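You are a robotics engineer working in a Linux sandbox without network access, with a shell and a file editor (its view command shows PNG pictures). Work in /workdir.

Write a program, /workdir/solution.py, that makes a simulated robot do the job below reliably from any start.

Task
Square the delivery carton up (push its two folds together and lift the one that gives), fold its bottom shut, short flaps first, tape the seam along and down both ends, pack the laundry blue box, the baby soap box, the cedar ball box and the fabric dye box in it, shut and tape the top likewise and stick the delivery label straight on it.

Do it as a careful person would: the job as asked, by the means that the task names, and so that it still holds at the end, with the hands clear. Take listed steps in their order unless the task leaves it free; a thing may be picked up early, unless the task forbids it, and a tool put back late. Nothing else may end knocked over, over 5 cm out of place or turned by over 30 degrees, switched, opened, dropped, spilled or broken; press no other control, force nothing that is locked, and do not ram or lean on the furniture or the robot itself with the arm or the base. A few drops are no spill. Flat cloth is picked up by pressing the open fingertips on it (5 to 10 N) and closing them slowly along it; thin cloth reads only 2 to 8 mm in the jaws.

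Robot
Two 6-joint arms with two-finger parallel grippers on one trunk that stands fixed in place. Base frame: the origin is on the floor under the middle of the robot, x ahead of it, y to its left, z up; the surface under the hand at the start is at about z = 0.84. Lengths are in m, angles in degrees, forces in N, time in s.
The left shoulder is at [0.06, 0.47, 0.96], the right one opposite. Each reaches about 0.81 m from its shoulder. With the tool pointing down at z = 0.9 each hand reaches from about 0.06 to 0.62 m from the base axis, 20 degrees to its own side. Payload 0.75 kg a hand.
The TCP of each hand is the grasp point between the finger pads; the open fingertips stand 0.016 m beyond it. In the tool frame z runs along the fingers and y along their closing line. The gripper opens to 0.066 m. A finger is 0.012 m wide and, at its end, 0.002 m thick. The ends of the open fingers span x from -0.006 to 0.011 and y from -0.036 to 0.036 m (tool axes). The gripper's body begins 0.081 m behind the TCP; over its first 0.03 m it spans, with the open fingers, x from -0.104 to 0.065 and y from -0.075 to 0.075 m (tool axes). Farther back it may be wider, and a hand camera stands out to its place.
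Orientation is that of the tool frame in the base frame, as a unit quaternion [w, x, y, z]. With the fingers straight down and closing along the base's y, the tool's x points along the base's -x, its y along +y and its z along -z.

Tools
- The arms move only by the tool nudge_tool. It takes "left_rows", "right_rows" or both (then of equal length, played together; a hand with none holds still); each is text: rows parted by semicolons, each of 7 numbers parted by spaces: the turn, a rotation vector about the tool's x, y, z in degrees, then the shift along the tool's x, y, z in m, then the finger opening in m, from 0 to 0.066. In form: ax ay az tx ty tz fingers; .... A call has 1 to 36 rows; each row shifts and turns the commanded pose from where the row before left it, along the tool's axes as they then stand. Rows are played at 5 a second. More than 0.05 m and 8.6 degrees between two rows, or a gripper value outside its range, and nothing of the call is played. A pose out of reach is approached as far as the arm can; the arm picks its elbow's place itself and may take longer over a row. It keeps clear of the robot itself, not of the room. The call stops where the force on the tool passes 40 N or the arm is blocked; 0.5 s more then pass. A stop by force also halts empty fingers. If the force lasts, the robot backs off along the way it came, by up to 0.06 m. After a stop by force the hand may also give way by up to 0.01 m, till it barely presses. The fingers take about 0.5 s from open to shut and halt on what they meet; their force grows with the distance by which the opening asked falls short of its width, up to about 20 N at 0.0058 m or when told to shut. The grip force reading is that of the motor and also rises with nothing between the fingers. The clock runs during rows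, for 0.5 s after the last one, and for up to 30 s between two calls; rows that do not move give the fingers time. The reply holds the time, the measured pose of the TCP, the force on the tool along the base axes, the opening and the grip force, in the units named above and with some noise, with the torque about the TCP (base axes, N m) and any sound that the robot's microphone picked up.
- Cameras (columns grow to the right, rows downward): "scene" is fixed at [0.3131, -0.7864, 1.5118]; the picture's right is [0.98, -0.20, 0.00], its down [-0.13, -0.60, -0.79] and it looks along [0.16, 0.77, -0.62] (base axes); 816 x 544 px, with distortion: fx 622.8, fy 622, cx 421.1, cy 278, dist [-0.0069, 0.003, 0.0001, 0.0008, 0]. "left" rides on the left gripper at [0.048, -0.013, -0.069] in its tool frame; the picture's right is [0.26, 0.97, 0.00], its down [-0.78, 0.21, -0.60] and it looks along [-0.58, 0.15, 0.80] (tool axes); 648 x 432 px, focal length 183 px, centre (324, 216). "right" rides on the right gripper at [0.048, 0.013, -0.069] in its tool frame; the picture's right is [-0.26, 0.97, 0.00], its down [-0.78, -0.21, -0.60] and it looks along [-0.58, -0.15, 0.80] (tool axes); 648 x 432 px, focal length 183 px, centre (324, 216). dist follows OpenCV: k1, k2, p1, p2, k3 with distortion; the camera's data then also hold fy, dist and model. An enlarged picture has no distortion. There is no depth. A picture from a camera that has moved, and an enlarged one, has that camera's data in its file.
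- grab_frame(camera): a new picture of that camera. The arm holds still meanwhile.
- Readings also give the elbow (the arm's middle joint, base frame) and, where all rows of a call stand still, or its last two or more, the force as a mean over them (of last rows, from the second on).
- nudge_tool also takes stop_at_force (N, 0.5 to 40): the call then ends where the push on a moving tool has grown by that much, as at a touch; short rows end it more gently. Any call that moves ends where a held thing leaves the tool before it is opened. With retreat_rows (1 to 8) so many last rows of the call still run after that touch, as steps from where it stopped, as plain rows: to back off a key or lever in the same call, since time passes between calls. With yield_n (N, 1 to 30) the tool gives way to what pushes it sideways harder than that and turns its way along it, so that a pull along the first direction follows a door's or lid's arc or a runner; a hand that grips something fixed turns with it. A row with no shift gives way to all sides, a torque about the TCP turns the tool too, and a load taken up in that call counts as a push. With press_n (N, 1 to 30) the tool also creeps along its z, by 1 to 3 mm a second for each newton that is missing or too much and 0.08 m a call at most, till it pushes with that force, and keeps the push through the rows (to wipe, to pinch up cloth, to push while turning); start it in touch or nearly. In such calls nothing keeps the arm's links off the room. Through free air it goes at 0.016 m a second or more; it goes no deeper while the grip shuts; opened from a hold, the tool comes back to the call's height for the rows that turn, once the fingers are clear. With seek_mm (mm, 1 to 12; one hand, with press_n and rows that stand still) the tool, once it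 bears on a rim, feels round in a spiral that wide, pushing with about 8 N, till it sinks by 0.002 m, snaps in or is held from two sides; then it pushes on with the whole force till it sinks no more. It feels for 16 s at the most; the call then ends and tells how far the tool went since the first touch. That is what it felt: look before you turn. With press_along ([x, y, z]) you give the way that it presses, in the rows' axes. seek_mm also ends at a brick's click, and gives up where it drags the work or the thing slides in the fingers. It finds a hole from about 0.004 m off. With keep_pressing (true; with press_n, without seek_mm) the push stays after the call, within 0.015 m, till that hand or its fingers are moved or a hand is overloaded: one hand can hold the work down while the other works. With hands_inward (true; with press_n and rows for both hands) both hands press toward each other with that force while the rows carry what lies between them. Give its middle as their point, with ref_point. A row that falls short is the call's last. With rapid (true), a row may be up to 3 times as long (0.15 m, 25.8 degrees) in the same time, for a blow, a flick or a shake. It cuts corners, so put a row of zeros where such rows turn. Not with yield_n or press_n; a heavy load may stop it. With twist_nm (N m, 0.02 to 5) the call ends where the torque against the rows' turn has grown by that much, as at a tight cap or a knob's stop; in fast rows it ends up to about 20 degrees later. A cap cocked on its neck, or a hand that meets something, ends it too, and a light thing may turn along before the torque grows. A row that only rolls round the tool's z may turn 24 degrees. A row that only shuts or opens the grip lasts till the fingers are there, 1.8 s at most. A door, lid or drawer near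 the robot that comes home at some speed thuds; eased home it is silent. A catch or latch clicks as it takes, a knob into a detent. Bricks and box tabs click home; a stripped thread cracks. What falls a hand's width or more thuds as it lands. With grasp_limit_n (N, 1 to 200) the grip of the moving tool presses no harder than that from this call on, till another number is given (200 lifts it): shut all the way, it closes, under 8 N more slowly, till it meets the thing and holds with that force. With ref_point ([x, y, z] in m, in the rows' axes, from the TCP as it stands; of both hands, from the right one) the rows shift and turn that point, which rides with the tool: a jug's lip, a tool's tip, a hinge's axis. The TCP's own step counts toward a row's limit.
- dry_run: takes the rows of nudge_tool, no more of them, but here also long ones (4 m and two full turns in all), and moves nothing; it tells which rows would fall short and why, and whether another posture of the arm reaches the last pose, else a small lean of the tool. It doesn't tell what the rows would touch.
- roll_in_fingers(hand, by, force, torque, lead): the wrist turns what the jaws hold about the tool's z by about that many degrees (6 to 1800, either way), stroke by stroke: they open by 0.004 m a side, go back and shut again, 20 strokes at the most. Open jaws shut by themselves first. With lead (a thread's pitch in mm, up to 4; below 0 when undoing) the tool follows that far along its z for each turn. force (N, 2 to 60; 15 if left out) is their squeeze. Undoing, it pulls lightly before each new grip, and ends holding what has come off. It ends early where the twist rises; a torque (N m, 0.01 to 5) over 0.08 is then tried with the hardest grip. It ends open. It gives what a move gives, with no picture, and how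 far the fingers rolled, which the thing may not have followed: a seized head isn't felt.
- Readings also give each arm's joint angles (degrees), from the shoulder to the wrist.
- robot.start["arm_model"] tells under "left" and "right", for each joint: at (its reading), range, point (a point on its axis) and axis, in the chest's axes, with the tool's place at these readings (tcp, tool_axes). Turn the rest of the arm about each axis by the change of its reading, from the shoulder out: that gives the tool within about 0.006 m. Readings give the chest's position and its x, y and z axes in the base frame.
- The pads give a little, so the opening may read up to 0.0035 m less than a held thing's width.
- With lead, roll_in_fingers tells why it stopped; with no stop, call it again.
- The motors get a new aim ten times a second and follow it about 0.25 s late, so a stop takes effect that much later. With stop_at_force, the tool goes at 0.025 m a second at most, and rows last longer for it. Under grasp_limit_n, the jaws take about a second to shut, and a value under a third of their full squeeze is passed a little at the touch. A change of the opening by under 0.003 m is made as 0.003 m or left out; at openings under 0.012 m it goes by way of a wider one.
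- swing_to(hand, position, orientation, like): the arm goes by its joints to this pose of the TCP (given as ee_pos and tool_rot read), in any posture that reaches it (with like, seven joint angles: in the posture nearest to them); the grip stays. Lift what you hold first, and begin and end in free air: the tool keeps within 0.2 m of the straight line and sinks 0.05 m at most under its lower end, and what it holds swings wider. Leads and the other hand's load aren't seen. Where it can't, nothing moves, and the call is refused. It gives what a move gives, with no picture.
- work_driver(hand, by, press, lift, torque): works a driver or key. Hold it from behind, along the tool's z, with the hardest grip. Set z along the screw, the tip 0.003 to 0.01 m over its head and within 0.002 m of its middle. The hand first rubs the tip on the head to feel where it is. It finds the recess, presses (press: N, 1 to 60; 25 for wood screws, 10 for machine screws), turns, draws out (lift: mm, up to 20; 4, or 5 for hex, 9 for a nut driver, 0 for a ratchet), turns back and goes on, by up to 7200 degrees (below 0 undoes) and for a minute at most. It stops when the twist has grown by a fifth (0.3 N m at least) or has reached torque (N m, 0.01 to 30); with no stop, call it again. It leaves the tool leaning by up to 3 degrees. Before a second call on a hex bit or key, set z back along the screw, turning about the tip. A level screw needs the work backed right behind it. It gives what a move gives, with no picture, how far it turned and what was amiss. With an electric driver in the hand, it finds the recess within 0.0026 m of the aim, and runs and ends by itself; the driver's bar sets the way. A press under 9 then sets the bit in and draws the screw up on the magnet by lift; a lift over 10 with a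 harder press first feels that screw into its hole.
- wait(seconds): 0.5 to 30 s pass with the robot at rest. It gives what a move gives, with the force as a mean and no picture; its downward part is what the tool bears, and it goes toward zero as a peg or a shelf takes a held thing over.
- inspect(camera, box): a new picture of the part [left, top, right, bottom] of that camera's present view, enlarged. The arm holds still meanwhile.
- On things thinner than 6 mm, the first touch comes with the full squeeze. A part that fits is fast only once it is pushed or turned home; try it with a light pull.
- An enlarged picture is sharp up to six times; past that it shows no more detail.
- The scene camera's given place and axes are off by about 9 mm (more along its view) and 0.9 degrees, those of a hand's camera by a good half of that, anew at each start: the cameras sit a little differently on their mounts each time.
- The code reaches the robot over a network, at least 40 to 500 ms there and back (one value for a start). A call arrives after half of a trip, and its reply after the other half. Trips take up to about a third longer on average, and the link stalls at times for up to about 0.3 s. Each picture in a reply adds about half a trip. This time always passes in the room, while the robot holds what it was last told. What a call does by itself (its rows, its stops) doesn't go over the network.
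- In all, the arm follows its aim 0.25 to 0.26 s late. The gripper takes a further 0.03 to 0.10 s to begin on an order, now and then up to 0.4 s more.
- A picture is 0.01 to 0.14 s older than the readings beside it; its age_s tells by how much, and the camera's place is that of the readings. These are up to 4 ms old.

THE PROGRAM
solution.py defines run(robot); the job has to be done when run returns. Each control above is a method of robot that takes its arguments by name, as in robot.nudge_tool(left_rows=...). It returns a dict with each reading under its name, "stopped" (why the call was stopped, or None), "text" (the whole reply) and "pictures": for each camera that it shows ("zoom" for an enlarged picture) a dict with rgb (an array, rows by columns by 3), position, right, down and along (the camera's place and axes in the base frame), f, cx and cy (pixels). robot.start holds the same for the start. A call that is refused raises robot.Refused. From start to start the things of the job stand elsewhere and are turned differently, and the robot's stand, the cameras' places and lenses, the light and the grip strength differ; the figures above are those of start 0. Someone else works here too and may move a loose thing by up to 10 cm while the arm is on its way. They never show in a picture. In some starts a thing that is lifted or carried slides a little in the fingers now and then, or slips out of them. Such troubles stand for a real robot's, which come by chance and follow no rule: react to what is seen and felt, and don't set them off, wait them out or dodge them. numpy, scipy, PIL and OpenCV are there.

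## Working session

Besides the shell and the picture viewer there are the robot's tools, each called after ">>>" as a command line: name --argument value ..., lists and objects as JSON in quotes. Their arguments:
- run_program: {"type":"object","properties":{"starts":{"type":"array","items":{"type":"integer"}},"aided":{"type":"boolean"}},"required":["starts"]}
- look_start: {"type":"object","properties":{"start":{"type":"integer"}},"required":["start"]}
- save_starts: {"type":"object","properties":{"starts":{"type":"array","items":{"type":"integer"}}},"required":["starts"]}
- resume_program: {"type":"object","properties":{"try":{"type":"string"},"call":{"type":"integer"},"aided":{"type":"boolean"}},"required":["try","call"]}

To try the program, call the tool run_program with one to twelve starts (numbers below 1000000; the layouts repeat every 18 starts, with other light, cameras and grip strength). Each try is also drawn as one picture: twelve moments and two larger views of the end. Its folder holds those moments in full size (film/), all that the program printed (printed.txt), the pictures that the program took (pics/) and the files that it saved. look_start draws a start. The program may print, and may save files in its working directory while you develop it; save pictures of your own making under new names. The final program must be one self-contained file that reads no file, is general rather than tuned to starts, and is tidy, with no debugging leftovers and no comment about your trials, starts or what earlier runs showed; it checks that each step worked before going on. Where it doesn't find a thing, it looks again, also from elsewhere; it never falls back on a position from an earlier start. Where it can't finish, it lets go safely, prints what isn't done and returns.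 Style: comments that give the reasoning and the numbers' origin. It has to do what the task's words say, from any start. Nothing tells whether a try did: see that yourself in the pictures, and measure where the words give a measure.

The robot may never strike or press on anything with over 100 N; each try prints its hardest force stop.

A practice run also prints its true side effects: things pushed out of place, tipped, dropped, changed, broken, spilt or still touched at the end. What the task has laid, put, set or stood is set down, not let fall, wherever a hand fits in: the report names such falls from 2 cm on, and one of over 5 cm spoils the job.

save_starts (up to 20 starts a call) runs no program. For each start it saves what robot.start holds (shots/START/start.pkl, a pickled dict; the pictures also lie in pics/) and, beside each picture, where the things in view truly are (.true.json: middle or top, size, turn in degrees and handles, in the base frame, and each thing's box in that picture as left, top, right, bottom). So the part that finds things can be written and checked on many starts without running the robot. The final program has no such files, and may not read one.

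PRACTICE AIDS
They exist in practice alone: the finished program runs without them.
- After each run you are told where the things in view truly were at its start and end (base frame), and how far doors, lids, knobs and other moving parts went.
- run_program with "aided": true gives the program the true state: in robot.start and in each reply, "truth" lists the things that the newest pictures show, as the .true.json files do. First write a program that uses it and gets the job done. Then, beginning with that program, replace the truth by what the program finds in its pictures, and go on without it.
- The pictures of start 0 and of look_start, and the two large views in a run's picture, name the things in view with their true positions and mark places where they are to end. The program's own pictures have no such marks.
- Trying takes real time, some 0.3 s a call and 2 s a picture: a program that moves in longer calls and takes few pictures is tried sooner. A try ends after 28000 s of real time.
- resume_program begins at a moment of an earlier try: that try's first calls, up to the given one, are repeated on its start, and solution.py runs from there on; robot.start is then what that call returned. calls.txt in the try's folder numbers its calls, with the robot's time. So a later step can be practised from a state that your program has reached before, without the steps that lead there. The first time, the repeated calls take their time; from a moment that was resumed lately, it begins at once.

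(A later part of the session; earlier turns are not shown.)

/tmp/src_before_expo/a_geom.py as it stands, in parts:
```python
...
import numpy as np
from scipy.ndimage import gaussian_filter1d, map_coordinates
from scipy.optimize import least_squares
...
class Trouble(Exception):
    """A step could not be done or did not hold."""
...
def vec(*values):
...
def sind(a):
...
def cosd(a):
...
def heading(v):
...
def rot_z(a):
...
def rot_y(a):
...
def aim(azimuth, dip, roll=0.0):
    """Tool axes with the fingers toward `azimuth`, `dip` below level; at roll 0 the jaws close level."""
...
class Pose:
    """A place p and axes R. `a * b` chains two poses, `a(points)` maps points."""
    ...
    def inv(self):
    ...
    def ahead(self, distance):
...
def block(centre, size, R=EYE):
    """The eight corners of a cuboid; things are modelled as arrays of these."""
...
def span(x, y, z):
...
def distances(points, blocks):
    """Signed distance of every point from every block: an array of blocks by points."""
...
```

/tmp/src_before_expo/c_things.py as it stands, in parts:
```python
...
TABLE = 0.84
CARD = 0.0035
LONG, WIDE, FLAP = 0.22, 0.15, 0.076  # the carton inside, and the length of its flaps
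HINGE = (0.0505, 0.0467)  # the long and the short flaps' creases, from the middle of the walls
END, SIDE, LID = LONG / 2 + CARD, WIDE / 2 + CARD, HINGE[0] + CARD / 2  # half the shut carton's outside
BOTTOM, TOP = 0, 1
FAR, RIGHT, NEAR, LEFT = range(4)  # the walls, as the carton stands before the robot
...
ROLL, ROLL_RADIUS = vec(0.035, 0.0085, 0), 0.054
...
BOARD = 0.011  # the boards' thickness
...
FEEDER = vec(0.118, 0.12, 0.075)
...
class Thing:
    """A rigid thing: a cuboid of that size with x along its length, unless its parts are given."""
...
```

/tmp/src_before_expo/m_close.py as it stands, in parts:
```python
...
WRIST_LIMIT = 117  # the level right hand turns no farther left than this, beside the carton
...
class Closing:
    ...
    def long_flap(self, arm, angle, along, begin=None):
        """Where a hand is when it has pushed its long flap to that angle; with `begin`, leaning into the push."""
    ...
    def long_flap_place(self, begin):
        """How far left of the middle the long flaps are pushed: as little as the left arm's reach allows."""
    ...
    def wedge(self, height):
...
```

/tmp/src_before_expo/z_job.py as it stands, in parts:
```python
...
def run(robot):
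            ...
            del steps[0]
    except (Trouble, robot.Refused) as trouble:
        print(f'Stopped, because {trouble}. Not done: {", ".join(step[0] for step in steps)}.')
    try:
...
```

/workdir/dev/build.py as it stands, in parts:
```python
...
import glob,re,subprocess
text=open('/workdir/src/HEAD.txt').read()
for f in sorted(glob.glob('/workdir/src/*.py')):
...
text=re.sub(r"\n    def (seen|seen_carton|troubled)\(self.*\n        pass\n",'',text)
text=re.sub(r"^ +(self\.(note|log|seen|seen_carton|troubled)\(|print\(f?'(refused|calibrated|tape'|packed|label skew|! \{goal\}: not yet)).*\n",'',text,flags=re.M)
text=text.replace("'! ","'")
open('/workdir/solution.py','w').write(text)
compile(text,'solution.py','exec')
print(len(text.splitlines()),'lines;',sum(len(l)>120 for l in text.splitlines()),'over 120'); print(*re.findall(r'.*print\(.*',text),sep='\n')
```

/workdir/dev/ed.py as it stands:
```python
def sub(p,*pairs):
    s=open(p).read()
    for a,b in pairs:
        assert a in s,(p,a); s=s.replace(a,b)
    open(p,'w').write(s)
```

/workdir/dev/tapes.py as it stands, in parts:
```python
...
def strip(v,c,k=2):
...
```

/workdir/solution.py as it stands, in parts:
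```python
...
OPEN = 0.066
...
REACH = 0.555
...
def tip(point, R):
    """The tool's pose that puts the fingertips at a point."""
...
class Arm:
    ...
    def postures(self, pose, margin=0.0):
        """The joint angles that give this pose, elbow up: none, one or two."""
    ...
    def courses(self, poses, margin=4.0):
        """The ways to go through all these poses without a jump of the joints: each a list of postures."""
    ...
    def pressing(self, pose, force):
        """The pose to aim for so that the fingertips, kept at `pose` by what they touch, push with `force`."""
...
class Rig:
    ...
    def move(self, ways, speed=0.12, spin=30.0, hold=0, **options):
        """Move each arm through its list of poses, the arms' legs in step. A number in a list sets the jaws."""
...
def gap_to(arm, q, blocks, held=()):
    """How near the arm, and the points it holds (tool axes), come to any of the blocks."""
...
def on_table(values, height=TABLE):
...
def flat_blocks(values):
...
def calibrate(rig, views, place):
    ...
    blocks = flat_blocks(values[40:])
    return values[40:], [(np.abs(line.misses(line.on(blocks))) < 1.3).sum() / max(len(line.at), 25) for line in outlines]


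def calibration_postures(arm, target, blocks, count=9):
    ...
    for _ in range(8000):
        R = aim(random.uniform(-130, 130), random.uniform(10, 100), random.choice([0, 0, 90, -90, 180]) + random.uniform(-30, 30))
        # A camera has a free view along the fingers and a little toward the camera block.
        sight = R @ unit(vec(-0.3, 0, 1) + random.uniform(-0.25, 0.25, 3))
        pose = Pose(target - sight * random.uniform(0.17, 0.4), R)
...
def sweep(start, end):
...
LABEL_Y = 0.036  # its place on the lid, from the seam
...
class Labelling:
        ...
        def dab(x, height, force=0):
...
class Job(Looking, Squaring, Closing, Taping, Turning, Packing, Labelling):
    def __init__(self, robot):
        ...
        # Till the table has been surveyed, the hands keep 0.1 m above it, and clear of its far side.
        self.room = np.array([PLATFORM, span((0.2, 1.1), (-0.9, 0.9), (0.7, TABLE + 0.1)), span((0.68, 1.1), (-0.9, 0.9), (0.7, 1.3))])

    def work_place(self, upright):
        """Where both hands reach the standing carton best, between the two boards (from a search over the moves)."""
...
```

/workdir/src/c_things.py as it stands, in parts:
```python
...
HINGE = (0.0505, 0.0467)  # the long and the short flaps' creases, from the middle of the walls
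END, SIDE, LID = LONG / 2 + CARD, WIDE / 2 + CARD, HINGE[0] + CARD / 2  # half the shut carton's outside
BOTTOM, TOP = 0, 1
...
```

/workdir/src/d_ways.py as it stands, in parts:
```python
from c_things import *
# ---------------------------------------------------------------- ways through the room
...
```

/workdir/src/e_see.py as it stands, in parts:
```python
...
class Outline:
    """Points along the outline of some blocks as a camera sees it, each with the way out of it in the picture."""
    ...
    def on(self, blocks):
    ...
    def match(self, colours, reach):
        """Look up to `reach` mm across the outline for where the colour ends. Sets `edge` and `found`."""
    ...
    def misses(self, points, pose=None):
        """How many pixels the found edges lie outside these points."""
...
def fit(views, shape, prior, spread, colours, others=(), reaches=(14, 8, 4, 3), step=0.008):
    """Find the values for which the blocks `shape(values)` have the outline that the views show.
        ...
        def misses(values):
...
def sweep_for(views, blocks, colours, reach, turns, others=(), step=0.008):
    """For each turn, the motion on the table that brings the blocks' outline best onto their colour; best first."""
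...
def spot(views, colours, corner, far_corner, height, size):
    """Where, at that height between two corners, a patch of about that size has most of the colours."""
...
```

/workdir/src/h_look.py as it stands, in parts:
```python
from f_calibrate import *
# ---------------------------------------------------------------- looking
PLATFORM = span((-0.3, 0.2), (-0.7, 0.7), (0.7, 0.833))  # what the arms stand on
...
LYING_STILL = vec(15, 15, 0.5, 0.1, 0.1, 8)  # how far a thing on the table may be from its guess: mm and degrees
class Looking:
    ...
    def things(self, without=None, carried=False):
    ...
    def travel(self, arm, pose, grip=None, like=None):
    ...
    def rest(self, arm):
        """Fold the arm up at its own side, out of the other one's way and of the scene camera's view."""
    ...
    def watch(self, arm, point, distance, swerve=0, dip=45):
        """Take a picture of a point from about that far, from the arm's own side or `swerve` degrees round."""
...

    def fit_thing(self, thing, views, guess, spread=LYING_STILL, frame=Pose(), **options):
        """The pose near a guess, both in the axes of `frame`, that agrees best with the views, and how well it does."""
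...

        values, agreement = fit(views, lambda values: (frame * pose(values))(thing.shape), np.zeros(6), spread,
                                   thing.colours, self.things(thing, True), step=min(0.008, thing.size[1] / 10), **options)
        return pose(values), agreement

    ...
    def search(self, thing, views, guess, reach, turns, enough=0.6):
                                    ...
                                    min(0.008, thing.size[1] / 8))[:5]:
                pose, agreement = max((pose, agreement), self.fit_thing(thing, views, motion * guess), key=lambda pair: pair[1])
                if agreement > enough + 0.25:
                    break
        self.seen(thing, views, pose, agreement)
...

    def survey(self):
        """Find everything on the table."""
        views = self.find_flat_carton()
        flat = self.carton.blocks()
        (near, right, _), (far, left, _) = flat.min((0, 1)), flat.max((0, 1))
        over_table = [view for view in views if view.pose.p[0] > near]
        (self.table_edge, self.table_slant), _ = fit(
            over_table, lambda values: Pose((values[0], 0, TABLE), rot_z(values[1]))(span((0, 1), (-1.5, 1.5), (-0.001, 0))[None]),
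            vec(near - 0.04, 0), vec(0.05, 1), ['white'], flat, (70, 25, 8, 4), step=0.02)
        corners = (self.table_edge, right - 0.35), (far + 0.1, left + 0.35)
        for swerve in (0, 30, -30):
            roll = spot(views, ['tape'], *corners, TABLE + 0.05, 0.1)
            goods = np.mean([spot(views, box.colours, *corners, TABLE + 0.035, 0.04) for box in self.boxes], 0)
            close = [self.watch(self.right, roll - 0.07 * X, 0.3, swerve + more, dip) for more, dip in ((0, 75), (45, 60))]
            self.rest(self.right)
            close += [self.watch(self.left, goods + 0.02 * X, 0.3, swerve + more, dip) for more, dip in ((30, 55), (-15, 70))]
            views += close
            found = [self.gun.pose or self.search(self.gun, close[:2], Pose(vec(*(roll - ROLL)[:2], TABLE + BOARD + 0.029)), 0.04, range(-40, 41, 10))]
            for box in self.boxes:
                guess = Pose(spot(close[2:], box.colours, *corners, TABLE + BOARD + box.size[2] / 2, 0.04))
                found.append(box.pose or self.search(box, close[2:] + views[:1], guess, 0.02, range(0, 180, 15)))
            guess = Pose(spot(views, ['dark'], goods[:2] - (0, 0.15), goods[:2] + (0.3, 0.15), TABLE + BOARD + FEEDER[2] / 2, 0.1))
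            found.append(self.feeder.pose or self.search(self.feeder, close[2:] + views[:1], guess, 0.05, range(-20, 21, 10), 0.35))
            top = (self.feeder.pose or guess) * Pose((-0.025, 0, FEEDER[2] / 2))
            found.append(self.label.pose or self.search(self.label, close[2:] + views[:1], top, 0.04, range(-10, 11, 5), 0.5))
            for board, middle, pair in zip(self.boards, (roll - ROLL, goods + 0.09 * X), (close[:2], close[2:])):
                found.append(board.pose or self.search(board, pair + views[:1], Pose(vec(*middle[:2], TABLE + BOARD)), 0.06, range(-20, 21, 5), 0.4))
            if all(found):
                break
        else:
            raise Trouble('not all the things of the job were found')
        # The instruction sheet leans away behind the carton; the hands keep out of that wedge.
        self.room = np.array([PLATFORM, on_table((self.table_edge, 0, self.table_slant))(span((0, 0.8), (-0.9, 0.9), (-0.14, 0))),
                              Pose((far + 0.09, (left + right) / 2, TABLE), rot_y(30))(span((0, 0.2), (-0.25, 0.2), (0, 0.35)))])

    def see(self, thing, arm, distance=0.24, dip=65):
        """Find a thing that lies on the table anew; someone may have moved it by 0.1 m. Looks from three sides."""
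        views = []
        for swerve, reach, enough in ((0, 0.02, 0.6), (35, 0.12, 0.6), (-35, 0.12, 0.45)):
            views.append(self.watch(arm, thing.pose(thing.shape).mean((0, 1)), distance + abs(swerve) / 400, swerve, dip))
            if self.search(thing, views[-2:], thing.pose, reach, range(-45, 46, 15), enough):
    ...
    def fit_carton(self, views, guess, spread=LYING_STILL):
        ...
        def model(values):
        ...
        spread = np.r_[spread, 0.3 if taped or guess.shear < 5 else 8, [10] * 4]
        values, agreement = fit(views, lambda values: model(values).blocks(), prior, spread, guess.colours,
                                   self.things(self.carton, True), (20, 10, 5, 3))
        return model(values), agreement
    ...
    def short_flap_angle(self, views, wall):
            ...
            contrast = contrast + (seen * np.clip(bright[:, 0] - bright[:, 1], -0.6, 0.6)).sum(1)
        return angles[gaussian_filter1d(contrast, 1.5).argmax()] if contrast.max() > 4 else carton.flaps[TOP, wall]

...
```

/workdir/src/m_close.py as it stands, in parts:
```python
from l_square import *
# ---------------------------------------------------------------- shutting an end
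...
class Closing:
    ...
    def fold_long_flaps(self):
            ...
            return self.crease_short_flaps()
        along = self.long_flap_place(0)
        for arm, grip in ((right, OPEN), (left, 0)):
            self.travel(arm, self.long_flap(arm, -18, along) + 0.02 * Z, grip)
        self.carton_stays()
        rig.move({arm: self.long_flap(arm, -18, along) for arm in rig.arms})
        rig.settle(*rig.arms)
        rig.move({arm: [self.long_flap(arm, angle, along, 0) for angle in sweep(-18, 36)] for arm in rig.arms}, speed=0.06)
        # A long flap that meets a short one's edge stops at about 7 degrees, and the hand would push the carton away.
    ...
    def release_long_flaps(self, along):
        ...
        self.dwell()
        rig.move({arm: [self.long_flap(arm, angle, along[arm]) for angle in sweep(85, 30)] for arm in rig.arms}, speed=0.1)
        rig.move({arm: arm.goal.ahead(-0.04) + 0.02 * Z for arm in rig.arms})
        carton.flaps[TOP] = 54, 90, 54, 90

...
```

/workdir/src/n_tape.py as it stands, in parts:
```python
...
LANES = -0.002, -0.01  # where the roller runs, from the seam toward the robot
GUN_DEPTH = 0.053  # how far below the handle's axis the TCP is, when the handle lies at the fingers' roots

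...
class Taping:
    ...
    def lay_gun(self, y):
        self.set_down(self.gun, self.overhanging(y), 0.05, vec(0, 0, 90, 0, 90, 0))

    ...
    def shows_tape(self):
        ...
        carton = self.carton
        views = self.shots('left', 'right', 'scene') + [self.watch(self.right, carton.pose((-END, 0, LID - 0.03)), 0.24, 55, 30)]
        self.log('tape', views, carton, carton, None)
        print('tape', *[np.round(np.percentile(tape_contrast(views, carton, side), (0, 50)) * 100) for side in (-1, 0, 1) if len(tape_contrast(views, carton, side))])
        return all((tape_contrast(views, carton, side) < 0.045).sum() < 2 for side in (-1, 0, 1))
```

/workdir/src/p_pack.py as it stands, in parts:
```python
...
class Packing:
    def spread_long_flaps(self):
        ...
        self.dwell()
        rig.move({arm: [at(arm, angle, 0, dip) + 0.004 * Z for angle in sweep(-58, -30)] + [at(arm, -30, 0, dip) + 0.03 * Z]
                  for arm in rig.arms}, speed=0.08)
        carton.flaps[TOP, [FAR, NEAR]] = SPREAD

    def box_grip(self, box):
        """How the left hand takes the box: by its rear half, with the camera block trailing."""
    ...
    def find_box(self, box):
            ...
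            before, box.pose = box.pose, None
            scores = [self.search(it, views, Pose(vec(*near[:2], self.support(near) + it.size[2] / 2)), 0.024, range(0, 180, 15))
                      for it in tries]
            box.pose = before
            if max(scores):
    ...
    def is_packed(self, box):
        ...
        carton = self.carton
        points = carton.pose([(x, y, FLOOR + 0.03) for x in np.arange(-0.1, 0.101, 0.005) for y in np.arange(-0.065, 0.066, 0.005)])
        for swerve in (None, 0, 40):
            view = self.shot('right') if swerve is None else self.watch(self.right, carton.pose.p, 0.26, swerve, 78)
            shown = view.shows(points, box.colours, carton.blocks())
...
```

```bash
cd /workdir && cp -r src /tmp/src_before_wrap && cat > /tmp/wrap.py <<'E'
import collections
R=collections.defaultdict(dict)
def r(f,a,b,text): R[f][a]=(b,text.strip('\n'))
r('b_arm',36,36,'''
    between = [np.linspace(a, b, steps + 1)[1:] for a, b in zip(rings, rings[1:])]
    return np.concatenate(between + [rings[:1]]).reshape(-1, 3)''')
r('b_arm',132,132,'''
        """The posture at the first pose from which the joints go through the others evenly and clear of the stops."""''')
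r('c_things',50,50,'''
        R = np.column_stack([along, Z * c - out * s, out * c + Z * s])
        return self.pose * Pose(middle + Z * HINGE[wall % 2], R)''')
r('c_things',98,98,'''
                     + [block(ROLL, (1.99 * ROLL_RADIUS, 0.315 * ROLL_RADIUS, 0.048), rot_z(angle))
                        for angle in range(0, 180, 18)])''')
r('d_ways',9,9,'''
    apart = distances(np.array([tool.p, wrist, (elbow + wrist) / 2]), blocks).min(1)
    near = blocks[apart < (0.35 if len(held) else 0.2)]''')
r('e_see',46,46,'''
        """The camera's pose, if it sits off by `mount`, and its arm stands at `base` and reads short by `error`."""''')
r('e_see',77,77,'''
        image = self.rgb if image is None else image
        values = cv2.remap(image, flat, None, cv2.INTER_LINEAR, borderMode=cv2.BORDER_REPLICATE)''')
r('e_see',84,84,'''
        # Red or blue that is overexposed is truly stronger than it reads; the less so, the whiter the colour is.''')
r('e_see',125,125,'''
        self.view, self.points, self.out = view, points[keep], out[keep]
        self.ends, self.share = self.ends[keep], self.share[keep]''')
r('e_see',153,154,'''
        near = near - near[:, -2:].mean(1, keepdims=True)
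        change = near[:, :2].mean(1, keepdims=True)
        share = (near * change).sum(2) / ((change ** 2).sum(2) + 1e-9)''')
r('f_calibrate',33,33,'''
    per_arm = [2.0] * 6 + [4.0] * 3 + [0.6] * 3 + [2.5] * 3 + [0.25] * 2
    spread = np.r_[per_arm, per_arm, [9.0] * 3, [0.9] * 3, 0.03, 0.03, 5]''')
r('f_calibrate',67,67,'''
    return values[40:], [(np.abs(line.misses(line.on(blocks))) < 1.3).sum() / max(len(line.at), 25)
                         for line in outlines]''')
r('f_calibrate',74,74,'''
        R = aim(random.uniform(-130, 130), random.uniform(10, 100),
                random.choice([0, 0, 90, -90, 180]) + random.uniform(-30, 30))''')
r('h_look',63,63,'''
            motion = sweep_for(views, flat_blocks(start), ['tan'], 0.24, range(-24, 25, 8), step=0.012)[0]
            found = motion * on_table(start)''')
r('h_look',90,91,'''
        values, agreement = fit(views, lambda values: (frame * pose(values))(thing.shape), np.zeros(6), spread,
                                thing.colours, self.things(thing, True), step=min(0.008, thing.size[1] / 10))''')
r('h_look',101,101,'''
        """Look for a thing up to `reach` from a guess on the table, and note its pose. Returns its agreement, or 0."""''')
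r('h_look',106,106,'''
                pose, agreement = max((pose, agreement), self.fit_thing(thing, views, motion * guess),
                                      key=lambda pair: pair[1])''')
r('h_look',114,147,'''
    def survey(self):
        """Find everything on the table."""
        views = self.find_flat_carton()
        flat = self.carton.blocks()
        (near, right, _), (far, left, _) = flat.min((0, 1)), flat.max((0, 1))
        top = span((0, 1), (-1.5, 1.5), (-0.001, 0))[None]
        (self.table_edge, self.table_slant), _ = fit(
            [view for view in views if view.pose.p[0] > near], lambda values: on_table((values[0], 0, values[1]))(top),
            vec(near - 0.04, 0), vec(0.05, 1), ['white'], flat, (70, 25, 8, 4), step=0.02)
        corners = (self.table_edge, right - 0.35), (far + 0.1, left + 0.35)
        if not any(self.find_things(views, corners, swerve) for swerve in (0, 30, -30)):
            raise Trouble('not all the things of the job were found')
        table = on_table((self.table_edge, 0, self.table_slant))(span((0, 0.8), (-0.9, 0.9), (-0.14, 0)))
        # The instruction sheet leans away behind the carton; the hands keep out of that wedge.
        sheet = Pose((far + 0.09, (left + right) / 2, TABLE), rot_y(30))(span((0, 0.2), (-0.25, 0.2), (0, 0.35)))
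        self.room = np.array([PLATFORM, table, sheet])

    def find_things(self, views, corners, swerve):
        """Look closely where the views show the gun's and the goods' colours. Tells whether all things are found."""
        def find(thing, pictures, guess, reach, turns, enough=0.6):
            return thing.pose or self.search(thing, pictures, guess, reach, turns, enough)

        roll = spot(views, ['tape'], *corners, TABLE + 0.05, 0.1)
        goods = np.mean([spot(views, box.colours, *corners, TABLE + 0.035, 0.04) for box in self.boxes], 0)
        of_gun = [self.watch(self.right, roll - 0.07 * X, 0.3, swerve + more, dip) for more, dip in ((0, 75), (45, 60))]
        self.rest(self.right)
        of_goods = [self.watch(self.left, goods + 0.02 * X, 0.3, swerve + more, dip)
                    for more, dip in ((30, 55), (-15, 70))]
        views += of_gun + of_goods
        scene, level = views[:1], TABLE + BOARD
        gun = Pose(vec(*(roll - ROLL)[:2], level + self.gun.size[2] / 2))
        found = [find(self.gun, of_gun, gun, 0.04, range(-40, 41, 10))]
        for box in self.boxes:
            guess = Pose(spot(of_goods, box.colours, *corners, level + box.size[2] / 2, 0.04))
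            found.append(find(box, of_goods + scene, guess, 0.02, range(0, 180, 15)))
        # The label feeder stands behind the goods, and the label lies on it, 25 mm nearer than its middle.
        guess = Pose(spot(views, ['dark'], goods[:2] - (0, 0.15), goods[:2] + (0.3, 0.15), level + FEEDER[2] / 2, 0.1))
        found.append(find(self.feeder, of_goods + scene, guess, 0.05, range(-20, 21, 10), 0.35))
        guess = (self.feeder.pose or guess) * Pose((-0.025, 0, FEEDER[2] / 2))
        found.append(find(self.label, of_goods + scene, guess, 0.04, range(-10, 11, 5), 0.5))
        for board, middle, pair in zip(self.boards, (gun.p, goods + 0.09 * X), (of_gun, of_goods)):
            found.append(find(board, pair + scene, Pose(vec(*middle[:2], level)), 0.06, range(-20, 21, 5), 0.4))
        return all(found)''')
r('h_look',151,153,'''
        views, middle = [], thing.pose(thing.shape).mean((0, 1))
        for swerve, reach, enough in ((0, 0.02, 0.6), (35, 0.12, 0.6), (-35, 0.12, 0.45)):
            views.append(self.watch(arm, middle, distance + abs(swerve) / 400, swerve, dip))''')
r('h_look',207,207,'''
                motions = (sweep_for(views, guess.blocks(), guess.colours, 0.12, range(-30, 31, 10))[:2] if moved
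                           else [Pose()])''')
r('h_look',225,226,'''
        """How many more points of the outline lie on an edge than not. Unlike in their share, hiding earns nothing."""
        others = self.things(self.carton, True)
        outlines = [Outline(view, carton.blocks(), others).match(carton.colours, 3) for view in views]''')
r('l_square',27,27,'''
            point = place((across, -LONG / 2 - radius * cosd(angle), 0.003 + radius * sind(angle)))
            return tip(point + R[:, 1] * OPEN / 2, R)''')
r('m_close',93,93,'''
        push(-18, 36)''')
r('m_close',100,100,'''
        push(42, 92)''')
r('m_close',87,87,'''
        along = self.long_flap_place(0)

        def push(start, end):
            rig.move({arm: [self.long_flap(arm, angle, along, 0) for angle in sweep(start, end)] for arm in rig.arms},
                     speed=0.06)
'''+' ')
r('m_close',106,106,'''
        rig.move({arm: [self.long_flap(arm, angle, along[arm]) for angle in sweep(85, 30)] for arm in rig.arms},
                 speed=0.1)''')
r('n_tape',56,56,'''
            self.travel(self.right, self.over_handle(self.gun.pose, along, depth) + above * Z, opening, FROM_ABOVE)''')
r('n_tape',114,114,'''
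        height = self.support(gun.pose(ROLL)) + gun.size[2] / 2
        gun.pose = Pose(vec(*gun.pose.p[:2], height), rot_z(heading(gun.pose.R[:, 0])))''')
r('n_tape',175,175,'''
        return next((at for at in skewed for q in self.right.postures(at) if q[4] < 0 and q[3] > 20 and q[5] < 155),
                    pose)''')
r('n_tape',181,181,'''
        from the one value to the other, and the gun may lean sideways meanwhile; its roller keeps to its way."""''')
r('n_tape',256,256,'''
        """One strip up the right wall, along the seam and down the left wall; the gun is then laid at y = aside."""''')
r('n_tape',272,272,'''
        # A shut flap is seen to 11 degrees; a loose one rests below 65.
        if self.carton.flaps[TOP, [FAR, NEAR]].min() < 76:''')
r('n_tape',335,335,'''
        rig.move({right: [off + carton.pose.R @ vec(*step) for step in ((0.014, 0.025, 0.02), (0.018, 0.07, 0.135))]},
                 speed=0.08)''')
r('n_tape',342,342,'''
        views = self.shots('left', 'right', 'scene')
        views.append(self.watch(self.right, carton.pose((-END, 0, LID - 0.03)), 0.24, 55, 30))''')
r('o_turn',11,11,'''
        goal = Pose(vec(*place.p[:2], carton.pose.p[2]), place.R)
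        way = [carton.pose.toward(goal, share) for share in np.linspace(0, 1, 5)]''')
r('o_turn',64,65,'''
            toward = seam + 180 if arm is self.left else min(seam, max(carton.seam, WRIST_LIMIT))
            return tip(axis((arm.side * (END + out), 0, 0)), aim(toward, 0, 90 - roll * arm.side))''')
r('p_pack',40,41,'''
        rig.move({arm: [at(arm, angle, 0, dip) + 0.004 * Z for angle in sweep(-58, -30)]
                  + [at(arm, -30, 0, dip) + 0.03 * Z] for arm in rig.arms}, speed=0.08)''')
r('p_pack',100,101,'''
            scores = [self.search(it, views, Pose(vec(*near[:2], self.support(near) + it.size[2] / 2)), 0.024,
                                  range(0, 180, 15)) for it in tries]''')
r('p_pack',110,119,'''
        carton, blocks = self.carton, self.blocks()

        def reaches(arm, way):
            return max(map(arm.stretch, way)) < REACH and any(gap_to(arm, course[0], blocks) > 0.025
                                                              for course in arm.courses(way))

        for along, across, pitch, toward in itertools.product(
                np.arange(0.03, 0.2, 0.015), (0.015, 0.04), (-10, 0, 12, 25, 40), (-85, -78, -95, -65)):
            height = HINGE[1] + FLAP + 0.05 + box.size[0] / 2 * sind(abs(pitch))
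            place = Pose(carton.pose((along, across, height)), rot_z(toward) @ rot_y(pitch))
            take = place * right_grip(box)
            if reaches(self.left, [place * box.in_hand.inv()]) and reaches(self.right, [take, take.ahead(-0.06)]):
                return place''')
r('p_pack',154,154,'''
            foot = vec(*corners.mean(0)[:2], corners[:, 2].min())
            return carton.pose * Pose(vec(x * end, y * side, FLOOR + height) - foot, R)''')
r('p_pack',192,192,'''
        points = carton.pose([(x, y, FLOOR + 0.03) for x in np.arange(-0.1, 0.101, 0.005)
                              for y in np.arange(-0.065, 0.066, 0.005)])''')
r('q_label',55,55,'''
            pose = tip(carton.pose((x, LABEL_Y, LID + 0.003 + height)), aim(carton.seam, 55))
            return right.pressing(pose, -force * Z)''')
r('q_label',58,59,'''
            strokes = (0.012, 0), (0, 7), (0, 7), (0.012, 0)
            rig.move({right: [dab(x, *stroke) for x in places for stroke in strokes]}, speed=0.04)''')
r('z_job',16,18,'''
        self.boards = [board_named('tape gun board', 0.16), board_named('goods board', 0.22)]''')
r('z_job',20,20,'''
        self.room = np.array([PLATFORM, span((0.2, 1.1), (-0.9, 0.9), (0.7, TABLE + 0.1)),
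                              span((0.68, 1.1), (-0.9, 0.9), (0.7, 1.3))])''')
r('z_job',27,27,'''
            y = min(max(-0.12 - 0.5 * (x - 0.335), right + 0.2), left - 0.145)
            return Pose((x, y, TABLE + LID), rot_z(np.interp(x, (0.335, 0.435), (134, 130))))''')
r('z_job',30,30,'''
        y = min(max(-0.155, right + 0.155), left - 0.15)
        return Pose((x, y, TABLE + HINGE[0] + FLAP), rot_z(np.interp(x, (0.39, 0.43), (121, 118))))''')
r('z_job',49,49,'''
            ('spread the long top flaps', self.spread_long_flaps, self.is_spread, True),''')
for f,d in R.items():
    p=f'/workdir/src/{f}.py'; L=open(p).read().split('\n')
    for a in sorted(d,reverse=True):
        b,t=d[a]; print('---',f,a,b,'|',L[a-1].strip()[:50],'...',L[b-1].strip()[-40:]) if a!=b or len(L[a-1])<=120 else 0
        L[a-1:b]=[l.rstrip() for l in t.split('\n')]
    open(p,'w').write('\n'.join(L))
E
python3 /tmp/wrap.py && cd dev && python3 - <<'E'
from ed import sub
S='/workdir/src/'
sub(S+'a_geom.py',("gaussian_filter1d, map_coordinates","gaussian_filter1d"))
sub(S+'c_things.py',("END, SIDE, LID = LONG / 2 + CARD, WIDE / 2 + CARD, HINGE[0] + CARD / 2  # half the shut carton's outside","END, LID = LONG / 2 + CARD, HINGE[0] + CARD / 2  # half the shut carton's length and height outside"))
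open(S+'c_things.py','a').write('''

def board_named(name, width):
    """A board that things lie on. Its pose is that of its top, which alone is grey."""
    return Thing(name, ['grey'], (0.34, width, BOARD), block(-BOARD / 2 * Z, (0.34, width, BOARD))[None],
                 block((0, 0, 0), (0.34, width, 0.0004))[None])
''')
sub(S+'n_tape.py',("self.set_down(self.gun, self.overhanging(y), 0.05, vec(0, 0, 90, 0, 90, 0))","self.set_down(self.gun, self.overhanging(y), 0.05, FROM_ABOVE)"),
 ("GUN_DEPTH = 0.053","FROM_ABOVE = vec(0, 0, 90, 0, 90, 0)  # the right arm's posture over the lying gun\nGUN_DEPTH = 0.053"))
sub(S+'p_pack.py',("""    def box_grip(self, box):""","""    def is_spread(self):
        return self.carton.flaps[TOP, [FAR, NEAR]].max() < SPREAD + 11

    def box_grip(self, box):"""))
sub(S+'h_look.py',("spread=LYING_STILL, frame=Pose(), **options):","spread=LYING_STILL, frame=Pose()):"),
("""        values, agreement = fit(views, lambda values: model(values).blocks(), prior, spread, guess.colours,
                                   self.things""","""        values, agreement = fit(views, lambda values: model(values).blocks(), prior, spread, guess.colours,
                                self.things"""))
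E
cd .. ; grep -n "SIDE\|map_coordinates" dev/*.py | cut -c1-120; grep -n "fit_thing(" src/*.py | cut -c1-150; python3 dev/build.py; python3 dev/lint.py; awk 'length>120{print FILENAME":"FNR": "$0}' solution.py; sed -n 84,104p src/m_close.py; sed -n 150,162p src/e_see.py
```

```text
--- e_see 153 154 | change = near[:, :2].mean(1) - near[:, -2:].mean(1 ... / ((change ** 2).sum(1)[:, None] + 1e-9)
--- h_look 225 226 | """How many more points of the outline lie on an e ... ch(carton.colours, 3) for view in views]
--- h_look 151 153 | views = [] ... tance + abs(swerve) / 400, swerve, dip))
--- h_look 114 147 | def survey(self): ... an((0, 0.2), (-0.25, 0.2), (0, 0.35)))])
--- h_look 90 91 | values, agreement = fit(views, lambda values: (fra ... n(0.008, thing.size[1] / 10), **options)
--- m_close 87 87 | along = self.long_flap_place(0) ... along = self.long_flap_place(0)
--- o_turn 64 65 | R = aim(seam + 180 if arm is self.left else min(se ... axis((arm.side * (END + out), 0, 0)), R)
--- p_pack 110 119 | carton, left, right = self.carton, self.left, self ... return place
--- p_pack 100 101 | scores = [self.search(it, views, Pose(vec(*near[:2 ... for it in tries]
--- p_pack 40 41 | rig.move({arm: [at(arm, angle, 0, dip) + 0.004 * Z ... for arm in rig.arms}, speed=0.08)
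--- q_label 58 59 | rig.move({right: [pose for x in places for pose in ... speed=0.04)
--- z_job 16 18 | self.boards = [Thing(name, ['grey'], (0.34, wide,  ... n board', 0.16), ('goods board', 0.22))]
dev/search1.py:21:        hx=END*abs(cosd(s))+SIDE*sind(s); hy=END*sind(s)+SIDE*abs(cosd(s))
dev/vis.py:3:from scipy.ndimage import map_coordinates, gaussian_filter1d
dev/vis.py:61:    def prof(im): return np.mean([map_coordinates(im,np.moveaxis((uv+t*k)[:,None]+n[:,None]*s[None,:,None]
src/h_look.py:86:    def fit_thing(self, thing, views, guess, spread=LYING_STILL, frame=Pose()):
src/h_look.py:103:        pose, agreement = self.fit_thing(thing, views, guess)
src/h_look.py:107:                pose, agreement = max((pose, agreement), self.fit_thing(thing, views, motion * guess),
src/h_look.py:186:            found, score = self.fit_thing(thing, views, guess, spread, hand)
2539 lines; 0 over 120
            print('Even after three strips, the tape does not show everywhere.')
            print(f'{goal}: {trouble}')
                print(f'get clear: {trouble}')
        print(f'Stopped, because {trouble}. Not done: {", ".join(step[0] for step in steps)}.')
        print(f'Not all is cleared away, because {trouble}.')
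        carton, rig, left, right = self.carton, self.rig, self.left, self.right
        if carton.flaps[TOP, [LEFT, RIGHT]].min() <= CREASED:
            return self.crease_short_flaps()
        along = self.long_flap_place(0)

        def push(start, end):
            rig.move({arm: [self.long_flap(arm, angle, along, 0) for angle in sweep(start, end)] for arm in rig.arms},
                     speed=0.06)

        for arm, grip in ((right, OPEN), (left, 0)):
            self.travel(arm, self.long_flap(arm, -18, along) + 0.02 * Z, grip)
        self.carton_stays()
        rig.move({arm: self.long_flap(arm, -18, along) for arm in rig.arms})
        rig.settle(*rig.arms)
        push(-18, 36)
        # A long flap that meets a short one's edge stops at about 7 degrees, and the hand would push the carton away.
        jammed, carton.flaps[TOP, [FAR, NEAR]] = carton.copy(), 36
        seen, agreement = self.find_carton(self.shots('left', 'right', 'scene'), [carton, jammed], 0.55)
        if agreement > 0.55 and seen.flaps[TOP, [FAR, NEAR]].min() < 14:
            self.carton.flaps[TOP] = 15, 78, 15, 78
            raise Trouble('a short flap jams the long ones')
        drop = (like[..., 4:-12] - like[..., 12:-4]).max(0)
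        best = (drop * (1 - 0.3 * np.abs(steps[8:-8]) / limit) * (np.abs(steps[8:-8]) <= limit)).argmax(1)
        rows = np.arange(len(best))
        # The edge itself is where the colour is halfway between those on either side.
        near = rgb[rows[:, None], best[:, None] + np.arange(3, 14)]
        near = near - near[:, -2:].mean(1, keepdims=True)
        change = near[:, :2].mean(1, keepdims=True)
        share = (near * change).sum(2) / ((change ** 2).sum(2) + 1e-9)
        offset = steps[best + 8] - 2.75 + 0.5 * np.clip(share, 0, 1).sum(1)
        self.edge, self.found = self.at + self.normal * offset[:, None], drop[rows, best] > 0.4
        return self

    def misses(self, points, pose=None):
```

```bash
cd /workdir/dev && python3 - <<'E'
from ed import sub
S='/workdir/src/'
sub(S+'z_job.py',("""    except (Trouble, robot.Refused) as trouble:
        print(f'Stopped,""","""    except Exception as trouble:  # whatever has gone wrong, the hands still have to let go
        print(f'Stopped,"""),
("""    except (Trouble, robot.Refused) as trouble:
        print(f'Not all""","""    except Exception as trouble:
        print(f'Not all"""))
E
cd .. && python3 dev/drv.py survey verbose=True
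```

```text
(no output)
```

>>> run_program --starts '[103,113,122,130,110]' --aided true

```text
start 103: the program ran to its end; ended at 1410 s after 963 calls; force stops 0; side effects: none; picture: runs/125_start103/film.png
truly, at the start (base frame, m): laundry blue box middle [0.435, 0.2, 0.869], turned -90.0 degrees; delivery carton inside top [0.4, -0.115, 0.918], turned -90.0 degrees; baby soap box middle [0.435, 0.09, 0.868], turned -90.0 degrees; cedar ball box middle [0.35, 0.2, 0.87], turned -90.0 degrees; fabric dye box middle [0.35, 0.09, 0.867], turned -90.0 degrees; delivery label middle [0.56, 0.145, 0.926], turned -90.0 degrees; delivery carton left bottom flap middle [0.36, -0.08, 0.848], turned to 0.0 degrees (shut 90.0, open 0.0); delivery carton front bottom flap middle [0.356, -0.115, 0.842], turned to 0.0 degrees (shut 90.0, open 0.0); delivery carton back bottom flap middle [0.356, -0.265, 0.851], turned to 0.0 degrees (shut 90.0, open 0.0); delivery carton left wall middle [0.445, -0.08, 0.848], turned to 2.0 degrees (shut 90.0, open 0.0); delivery carton right bottom flap middle [0.36, -0.3, 0.844], turned to -0.0 degrees (shut 90.0, open 0.0); delivery carton back wall middle [0.445, -0.265, 0.851], turned to 178.0 degrees (shut 90.0, open 0.0); delivery carton right wall middle [0.445, -0.3, 0.844], turned to 2.0 degrees (shut 90.0, open 0.0); delivery carton left top flap middle [0.53, -0.08, 0.848], turned to 0.0 degrees (shut 90.0, open 0.0); delivery carton front top flap middle [0.534, -0.115, 0.842], turned to 0.0 degrees (shut 90.0, open 0.0); delivery carton back top flap middle [0.534, -0.265, 0.851], turned to 0.0 degrees (shut 90.0, open 0.0)
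truly, at the end (base frame, m): delivery carton middle [0.294, -0.158, 0.892], turned 132.0 degrees; delivery label middle [0.327, -0.131, 0.945], turned -137.0 degrees; red tape gun middle [0.473, -0.471, 0.88], turned 1.0 degrees; tape gun board middle [0.476, -0.474, 0.845], turned -90.0 degrees; delivery carton left wall middle [0.424, -0.188, 0.892], turned to 87.5 degrees (shut 90.0, open 0.0); delivery carton left top flap middle [0.397, -0.16, 0.939], turned to 89.8 degrees (shut 90.0, open 0.0); delivery carton front top flap middle [0.323, -0.133, 0.943], turned to 90.1 degrees (shut 90.0, open 0.0)
truly, parts that move: delivery carton left bottom flap turns from 90 (shut) to 0 (open) degrees: 0 at the start, 0 to 157.4 on the way, 89.7 at the end; delivery carton front bottom flap turns from 90 (shut) to 0 (open) degrees: 0 at the start, -0.1 to 90.4 on the way, 90.1 at the end; delivery carton back bottom flap turns from 90 (shut) to 0 (open) degrees: 0 at the start, 0 to 90.5 on the way, 90 at the end; delivery carton left wall turns from 90 (shut) to 0 (open) degrees: 2 at the start, 2 to 132.8 on the way, 87.5 at the end; delivery carton right bottom flap turns from 90 (shut) to 0 (open) degrees: -0 at the start, -0 to 158.4 on the way, 89.7 at the end; delivery carton back wall turns from 90 (shut) to 0 (open) degrees: 178 at the start, 47.2 to 178 on the way, 92.5 at the end; delivery carton right wall turns from 90 (shut) to 0 (open) degrees: 2 at the start, 2 to 132.8 on the way, 87.5 at the end; delivery carton left top flap turns from 90 (shut) to 0 (open) degrees: 0 at the start, 0 to 111.8 on the way, 89.8 at the end

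start 113: the program ran to its end; ended at 1111 s after 758 calls; force stops 0; side effects: none; picture: runs/125_start113/film.png
truly, at the start (base frame, m): delivery carton middle [0.445, -0.065, 0.842], turned -90.0 degrees; laundry blue box middle [0.435, 0.25, 0.869], turned -90.0 degrees; delivery carton inside top [0.4, -0.065, 0.918], turned -90.0 degrees; baby soap box middle [0.435, 0.14, 0.868], turned -90.0 degrees; cedar ball box middle [0.35, 0.25, 0.87], turned -90.0 degrees; fabric dye box middle [0.35, 0.14, 0.867], turned -90.0 degrees; delivery label middle [0.56, 0.195, 0.926], turned -90.0 degrees; delivery carton left bottom flap middle [0.36, -0.03, 0.848], turned to 0.0 degrees (shut 90.0, open 0.0); delivery carton front bottom flap middle [0.356, -0.065, 0.842], turned to 0.0 degrees (shut 90.0, open 0.0); delivery carton back bottom flap middle [0.356, -0.215, 0.851], turned to 0.0 degrees (shut 90.0, open 0.0); delivery carton left wall middle [0.445, -0.03, 0.848], turned to 2.0 degrees (shut 90.0, open 0.0); goods board middle [0.48, 0.195, 0.845], turned -90.0 degrees; delivery carton right bottom flap middle [0.36, -0.25, 0.844], turned to -0.0 degrees (shut 90.0, open 0.0); delivery carton back wall middle [0.445, -0.215, 0.851], turned to 178.0 degrees (shut 90.0, open 0.0); delivery carton right wall middle [0.445, -0.25, 0.844], turned to 2.0 degrees (shut 90.0, open 0.0); delivery carton left top flap middle [0.53, -0.03, 0.848], turned to 0.0 degrees (shut 90.0, open 0.0)
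truly, at the end (base frame, m): delivery carton middle [0.28, -0.175, 0.892], turned 134.0 degrees; delivery label middle [0.309, -0.146, 0.945], turned -136.0 degrees; red tape gun middle [0.475, -0.427, 0.88], turned -2.0 degrees; tape gun board middle [0.478, -0.432, 0.845], turned -93.0 degrees; delivery carton left top flap middle [0.383, -0.173, 0.939], turned to 89.8 degrees (shut 90.0, open 0.0); delivery carton left wall middle [0.411, -0.2, 0.892], turned to 87.4 degrees (shut 90.0, open 0.0); delivery carton front top flap middle [0.307, -0.149, 0.943], turned to 90.1 degrees (shut 90.0, open 0.0); goods board middle [0.48, 0.195, 0.845], turned -90.0 degrees
truly, parts that move: delivery carton left bottom flap turns from 90 (shut) to 0 (open) degrees: 0 at the start, 0 to 150.6 on the way, 89.7 at the end; delivery carton front bottom flap turns from 90 (shut) to 0 (open) degrees: 0 at the start, -0.1 to 90.3 on the way, 90 at the end; delivery carton back bottom flap turns from 90 (shut) to 0 (open) degrees: 0 at the start, 0 to 90.4 on the way, 90 at the end; delivery carton left wall turns from 90 (shut) to 0 (open) degrees: 2 at the start, 2 to 132.6 on the way, 87.4 at the end; delivery carton right bottom flap turns from 90 (shut) to 0 (open) degrees: -0 at the start, -0 to 153.4 on the way, 89.7 at the end; delivery carton back wall turns from 90 (shut) to 0 (open) degrees: 178 at the start, 47.4 to 178 on the way, 92.6 at the end; delivery carton right wall turns from 90 (shut) to 0 (open) degrees: 2 at the start, 2 to 88.6 on the way, 87.4 at the end; delivery carton left top flap turns from 90 (shut) to 0 (open) degrees: 0 at the start, 0 to 111.8 on the way, 89.8 at the end

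start 122: the program ran to its end; ended at 1224 s after 783 calls; force stops 0; side effects: none; picture: runs/125_start122/film.png
truly, at the start (base frame, m): laundry blue box middle [0.485, 0.143, 0.869], turned -91.0 degrees; delivery carton inside top [0.45, -0.165, 0.918], turned -90.0 degrees; baby soap box middle [0.483, 0.033, 0.868], turned -91.0 degrees; cedar ball box middle [0.4, 0.145, 0.87], turned -91.0 degrees; fabric dye box middle [0.398, 0.035, 0.867], turned -91.0 degrees; delivery label middle [0.609, 0.086, 0.926], turned -91.0 degrees; delivery carton left bottom flap middle [0.41, -0.13, 0.848], turned to 0.0 degrees (shut 90.0, open 0.0); delivery carton front bottom flap middle [0.406, -0.165, 0.842], turned to 0.0 degrees (shut 90.0, open 0.0); delivery carton back bottom flap middle [0.406, -0.315, 0.851], turned to 0.0 degrees (shut 90.0, open 0.0); delivery carton left wall middle [0.495, -0.13, 0.848], turned to 2.0 degrees (shut 90.0, open 0.0); delivery carton right bottom flap middle [0.41, -0.35, 0.844], turned to -0.0 degrees (shut 90.0, open 0.0); delivery carton back wall middle [0.495, -0.315, 0.851], turned to 178.0 degrees (shut 90.0, open 0.0); goods board middle [0.529, 0.088, 0.845], turned -91.0 degrees; delivery carton right wall middle [0.495, -0.35, 0.844], turned to 2.0 degrees (shut 90.0, open 0.0); delivery carton left top flap middle [0.58, -0.13, 0.848], turned to 0.0 degrees (shut 90.0, open 0.0); delivery carton front top flap middle [0.584, -0.165, 0.842], turned to 0.0 degrees (shut 90.0, open 0.0)
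truly, at the end (base frame, m): delivery carton middle [0.328, -0.22, 0.892], turned 131.0 degrees; delivery label middle [0.361, -0.195, 0.945], turned -138.0 degrees; red tape gun middle [0.518, -0.512, 0.88], turned 1.0 degrees; tape gun board middle [0.52, -0.518, 0.845], turned -90.0 degrees; delivery carton left top flap middle [0.432, -0.223, 0.939], turned to 89.8 degrees (shut 90.0, open 0.0); delivery carton left wall middle [0.458, -0.251, 0.892], turned to 87.5 degrees (shut 90.0, open 0.0); delivery carton front top flap middle [0.357, -0.195, 0.943], turned to 90.1 degrees (shut 90.0, open 0.0); delivery carton back top flap middle [0.411, -0.139, 0.943], turned to 90.1 degrees (shut 90.0, open 0.0)
truly, parts that move: delivery carton left bottom flap turns from 90 (shut) to 0 (open) degrees: 0 at the start, 0 to 150.2 on the way, 89.7 at the end; delivery carton front bottom flap turns from 90 (shut) to 0 (open) degrees: 0 at the start, -0.1 to 90.3 on the way, 90 at the end; delivery carton back bottom flap turns from 90 (shut) to 0 (open) degrees: 0 at the start, 0 to 90.4 on the way, 90 at the end; delivery carton left wall turns from 90 (shut) to 0 (open) degrees: 2 at the start, 2 to 133.2 on the way, 87.5 at the end; delivery carton right bottom flap turns from 90 (shut) to 0 (open) degrees: -0 at the start, -0 to 149.8 on the way, 89.7 at the end; delivery carton back wall turns from 90 (shut) to 0 (open) degrees: 178 at the start, 46.8 to 178 on the way, 92.5 at the end; delivery carton right wall turns from 90 (shut) to 0 (open) degrees: 2 at the start, 2 to 133.2 on the way, 87.5 at the end; delivery carton left top flap turns from 90 (shut) to 0 (open) degrees: 0 at the start, 0 to 110.8 on the way, 89.8 at the end

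start 130: the program crashed; ended at 672 s after 482 calls; force stops 6, the hardest at 40 N; side effects: pc carton front bottom is still touched; pc gun is still touched; picture: runs/125_start130/film.png
truly, at the start (base frame, m): laundry blue box middle [0.535, 0.15, 0.869], turned -90.0 degrees; delivery carton inside top [0.5, -0.165, 0.918], turned -90.0 degrees; baby soap box middle [0.535, 0.04, 0.868], turned -90.0 degrees; cedar ball box middle [0.45, 0.15, 0.87], turned -90.0 degrees; fabric dye box middle [0.45, 0.04, 0.867], turned -90.0 degrees; delivery label middle [0.66, 0.095, 0.926], turned -90.0 degrees; delivery carton left bottom flap middle [0.46, -0.13, 0.848], turned to 0.0 degrees (shut 90.0, open 0.0); delivery carton front bottom flap middle [0.456, -0.165, 0.842], turned to 0.0 degrees (shut 90.0, open 0.0); goods board middle [0.58, 0.095, 0.845], turned -90.0 degrees; delivery carton back bottom flap middle [0.456, -0.315, 0.851], turned to 0.0 degrees (shut 90.0, open 0.0); delivery carton left wall middle [0.545, -0.13, 0.848], turned to 2.0 degrees (shut 90.0, open 0.0); delivery carton right bottom flap middle [0.46, -0.35, 0.844], turned to -0.0 degrees (shut 90.0, open 0.0); label feeder middle [0.686, 0.095, 0.888], turned -90.0 degrees; delivery carton back wall middle [0.545, -0.315, 0.851], turned to 178.0 degrees (shut 90.0, open 0.0); delivery carton left top flap middle [0.63, -0.13, 0.848], turned to 0.0 degrees (shut 90.0, open 0.0); delivery carton right wall middle [0.545, -0.35, 0.844], turned to 2.0 degrees (shut 90.0, open 0.0)
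truly, at the end (base frame, m): delivery carton middle [0.498, -0.134, 0.966], turned 112.0 degrees; laundry blue box middle [0.535, 0.15, 0.869], turned -90.0 degrees; delivery carton inside top [0.427, -0.162, 1.011], turned 112.0 degrees; baby soap box middle [0.535, 0.04, 0.868], turned -90.0 degrees; cedar ball box middle [0.45, 0.15, 0.87], turned -90.0 degrees; delivery label middle [0.66, 0.095, 0.926], turned -90.0 degrees; delivery carton right bottom flap middle [0.397, -0.091, 1.012], turned to 92.1 degrees (shut 90.0, open 0.0); delivery carton right wall middle [0.384, -0.055, 0.966], turned to 87.4 degrees (shut 90.0, open 0.0); red tape gun middle [0.282, 0.075, 0.967], turned -66.0 degrees; delivery carton front bottom flap middle [0.463, -0.148, 1.017], turned to 90.3 degrees (shut 90.0, open 0.0); delivery carton back bottom flap middle [0.388, -0.17, 1.017], turned to 90.2 degrees (shut 90.0, open 0.0); delivery carton front top flap middle [0.497, -0.134, 0.878], turned to 1.4 degrees (shut 90.0, open 0.0); delivery carton back wall middle [0.353, -0.184, 0.966], turned to 92.6 degrees (shut 90.0, open 0.0); delivery carton left bottom flap middle [0.454, -0.227, 1.013], turned to 90.0 degrees (shut 90.0, open 0.0); delivery carton back top flap middle [0.354, -0.184, 0.878], turned to 1.1 degrees (shut 90.0, open 0.0); delivery carton left wall middle [0.467, -0.263, 0.966], turned to 87.4 degrees (shut 90.0, open 0.0)
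truly, parts that move: delivery carton left bottom flap turns from 90 (shut) to 0 (open) degrees: 0 at the start, 0 to 147 on the way, 90 at the end; delivery carton front bottom flap turns from 90 (shut) to 0 (open) degrees: 0 at the start, -0.1 to 90.4 on the way, 90.3 at the end; delivery carton back bottom flap turns from 90 (shut) to 0 (open) degrees: 0 at the start, 0 to 90.4 on the way, 90.2 at the end; delivery carton left wall turns from 90 (shut) to 0 (open) degrees: 2 at the start, 2 to 133.2 on the way, 87.4 at the end; delivery carton right bottom flap turns from 90 (shut) to 0 (open) degrees: -0 at the start, -0 to 151.9 on the way, 92.1 at the end; delivery carton back wall turns from 90 (shut) to 0 (open) degrees: 178 at the start, 46.8 to 178 on the way, 92.6 at the end; delivery carton left top flap turns from 90 (shut) to 0 (open) degrees: 0 at the start, 0 to 0 on the way, 0 at the end; delivery carton right wall turns from 90 (shut) to 0 (open) degrees: 2 at the start, 2 to 133.2 on the way, 87.4 at the end

start 110: the program ran to its end; ended at 1711 s after 976 calls; force stops 1, the hardest at 40 N; side effects: none; picture: runs/125_start110/film.png
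truly, at the start (base frame, m): laundry blue box middle [0.489, 0.25, 0.869], turned -90.0 degrees; delivery carton inside top [0.45, -0.065, 0.918], turned -90.0 degrees; baby soap box middle [0.489, 0.14, 0.868], turned -90.0 degrees; cedar ball box middle [0.404, 0.25, 0.87], turned -90.0 degrees; fabric dye box middle [0.404, 0.14, 0.867], turned -90.0 degrees; delivery label middle [0.614, 0.195, 0.926], turned -90.0 degrees; delivery carton front bottom flap middle [0.406, -0.065, 0.842], turned to 0.0 degrees (shut 90.0, open 0.0); delivery carton left bottom flap middle [0.41, -0.03, 0.848], turned to 0.0 degrees (shut 90.0, open 0.0); delivery carton back bottom flap middle [0.406, -0.215, 0.851], turned to 0.0 degrees (shut 90.0, open 0.0); goods board middle [0.534, 0.195, 0.845], turned -90.0 degrees; delivery carton right bottom flap middle [0.41, -0.25, 0.844], turned to -0.0 degrees (shut 90.0, open 0.0); delivery carton left wall middle [0.495, -0.03, 0.848], turned to 2.0 degrees (shut 90.0, open 0.0); delivery carton back wall middle [0.495, -0.215, 0.851], turned to 178.0 degrees (shut 90.0, open 0.0); label feeder middle [0.64, 0.195, 0.888], turned -90.0 degrees; delivery carton right wall middle [0.495, -0.25, 0.844], turned to 2.0 degrees (shut 90.0, open 0.0); delivery carton left top flap middle [0.58, -0.03, 0.848], turned to 0.0 degrees (shut 90.0, open 0.0)
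truly, at the end (base frame, m): delivery carton middle [0.337, -0.169, 0.892], turned 128.0 degrees; delivery label middle [0.373, -0.146, 0.945], turned -141.0 degrees; red tape gun middle [0.522, -0.416, 0.88], turned -1.0 degrees; tape gun board middle [0.524, -0.419, 0.845], turned -92.0 degrees; delivery carton left top flap middle [0.439, -0.178, 0.939], turned to 89.7 degrees (shut 90.0, open 0.0); delivery carton left wall middle [0.464, -0.207, 0.892], turned to 87.4 degrees (shut 90.0, open 0.0); delivery carton front top flap middle [0.367, -0.145, 0.943], turned to 90.1 degrees (shut 90.0, open 0.0)
truly, parts that move: delivery carton front bottom flap turns from 90 (shut) to 0 (open) degrees: 0 at the start, -0.1 to 90.3 on the way, 90 at the end; delivery carton left bottom flap turns from 90 (shut) to 0 (open) degrees: 0 at the start, 0 to 149.9 on the way, 89.7 at the end; delivery carton back bottom flap turns from 90 (shut) to 0 (open) degrees: 0 at the start, 0 to 90.4 on the way, 90 at the end; delivery carton right bottom flap turns from 90 (shut) to 0 (open) degrees: -0 at the start, -0 to 152.5 on the way, 89.7 at the end; delivery carton left wall turns from 90 (shut) to 0 (open) degrees: 2 at the start, 2 to 133.7 on the way, 87.4 at the end; delivery carton back wall turns from 90 (shut) to 0 (open) degrees: 178 at the start, 46.3 to 178 on the way, 92.6 at the end; delivery carton right wall turns from 90 (shut) to 0 (open) degrees: 2 at the start, 2 to 89.9 on the way, 87.4 at the end; delivery carton left top flap turns from 90 (shut) to 0 (open) degrees: 0 at the start, 0 to 112.8 on the way, 89.7 at the end
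```

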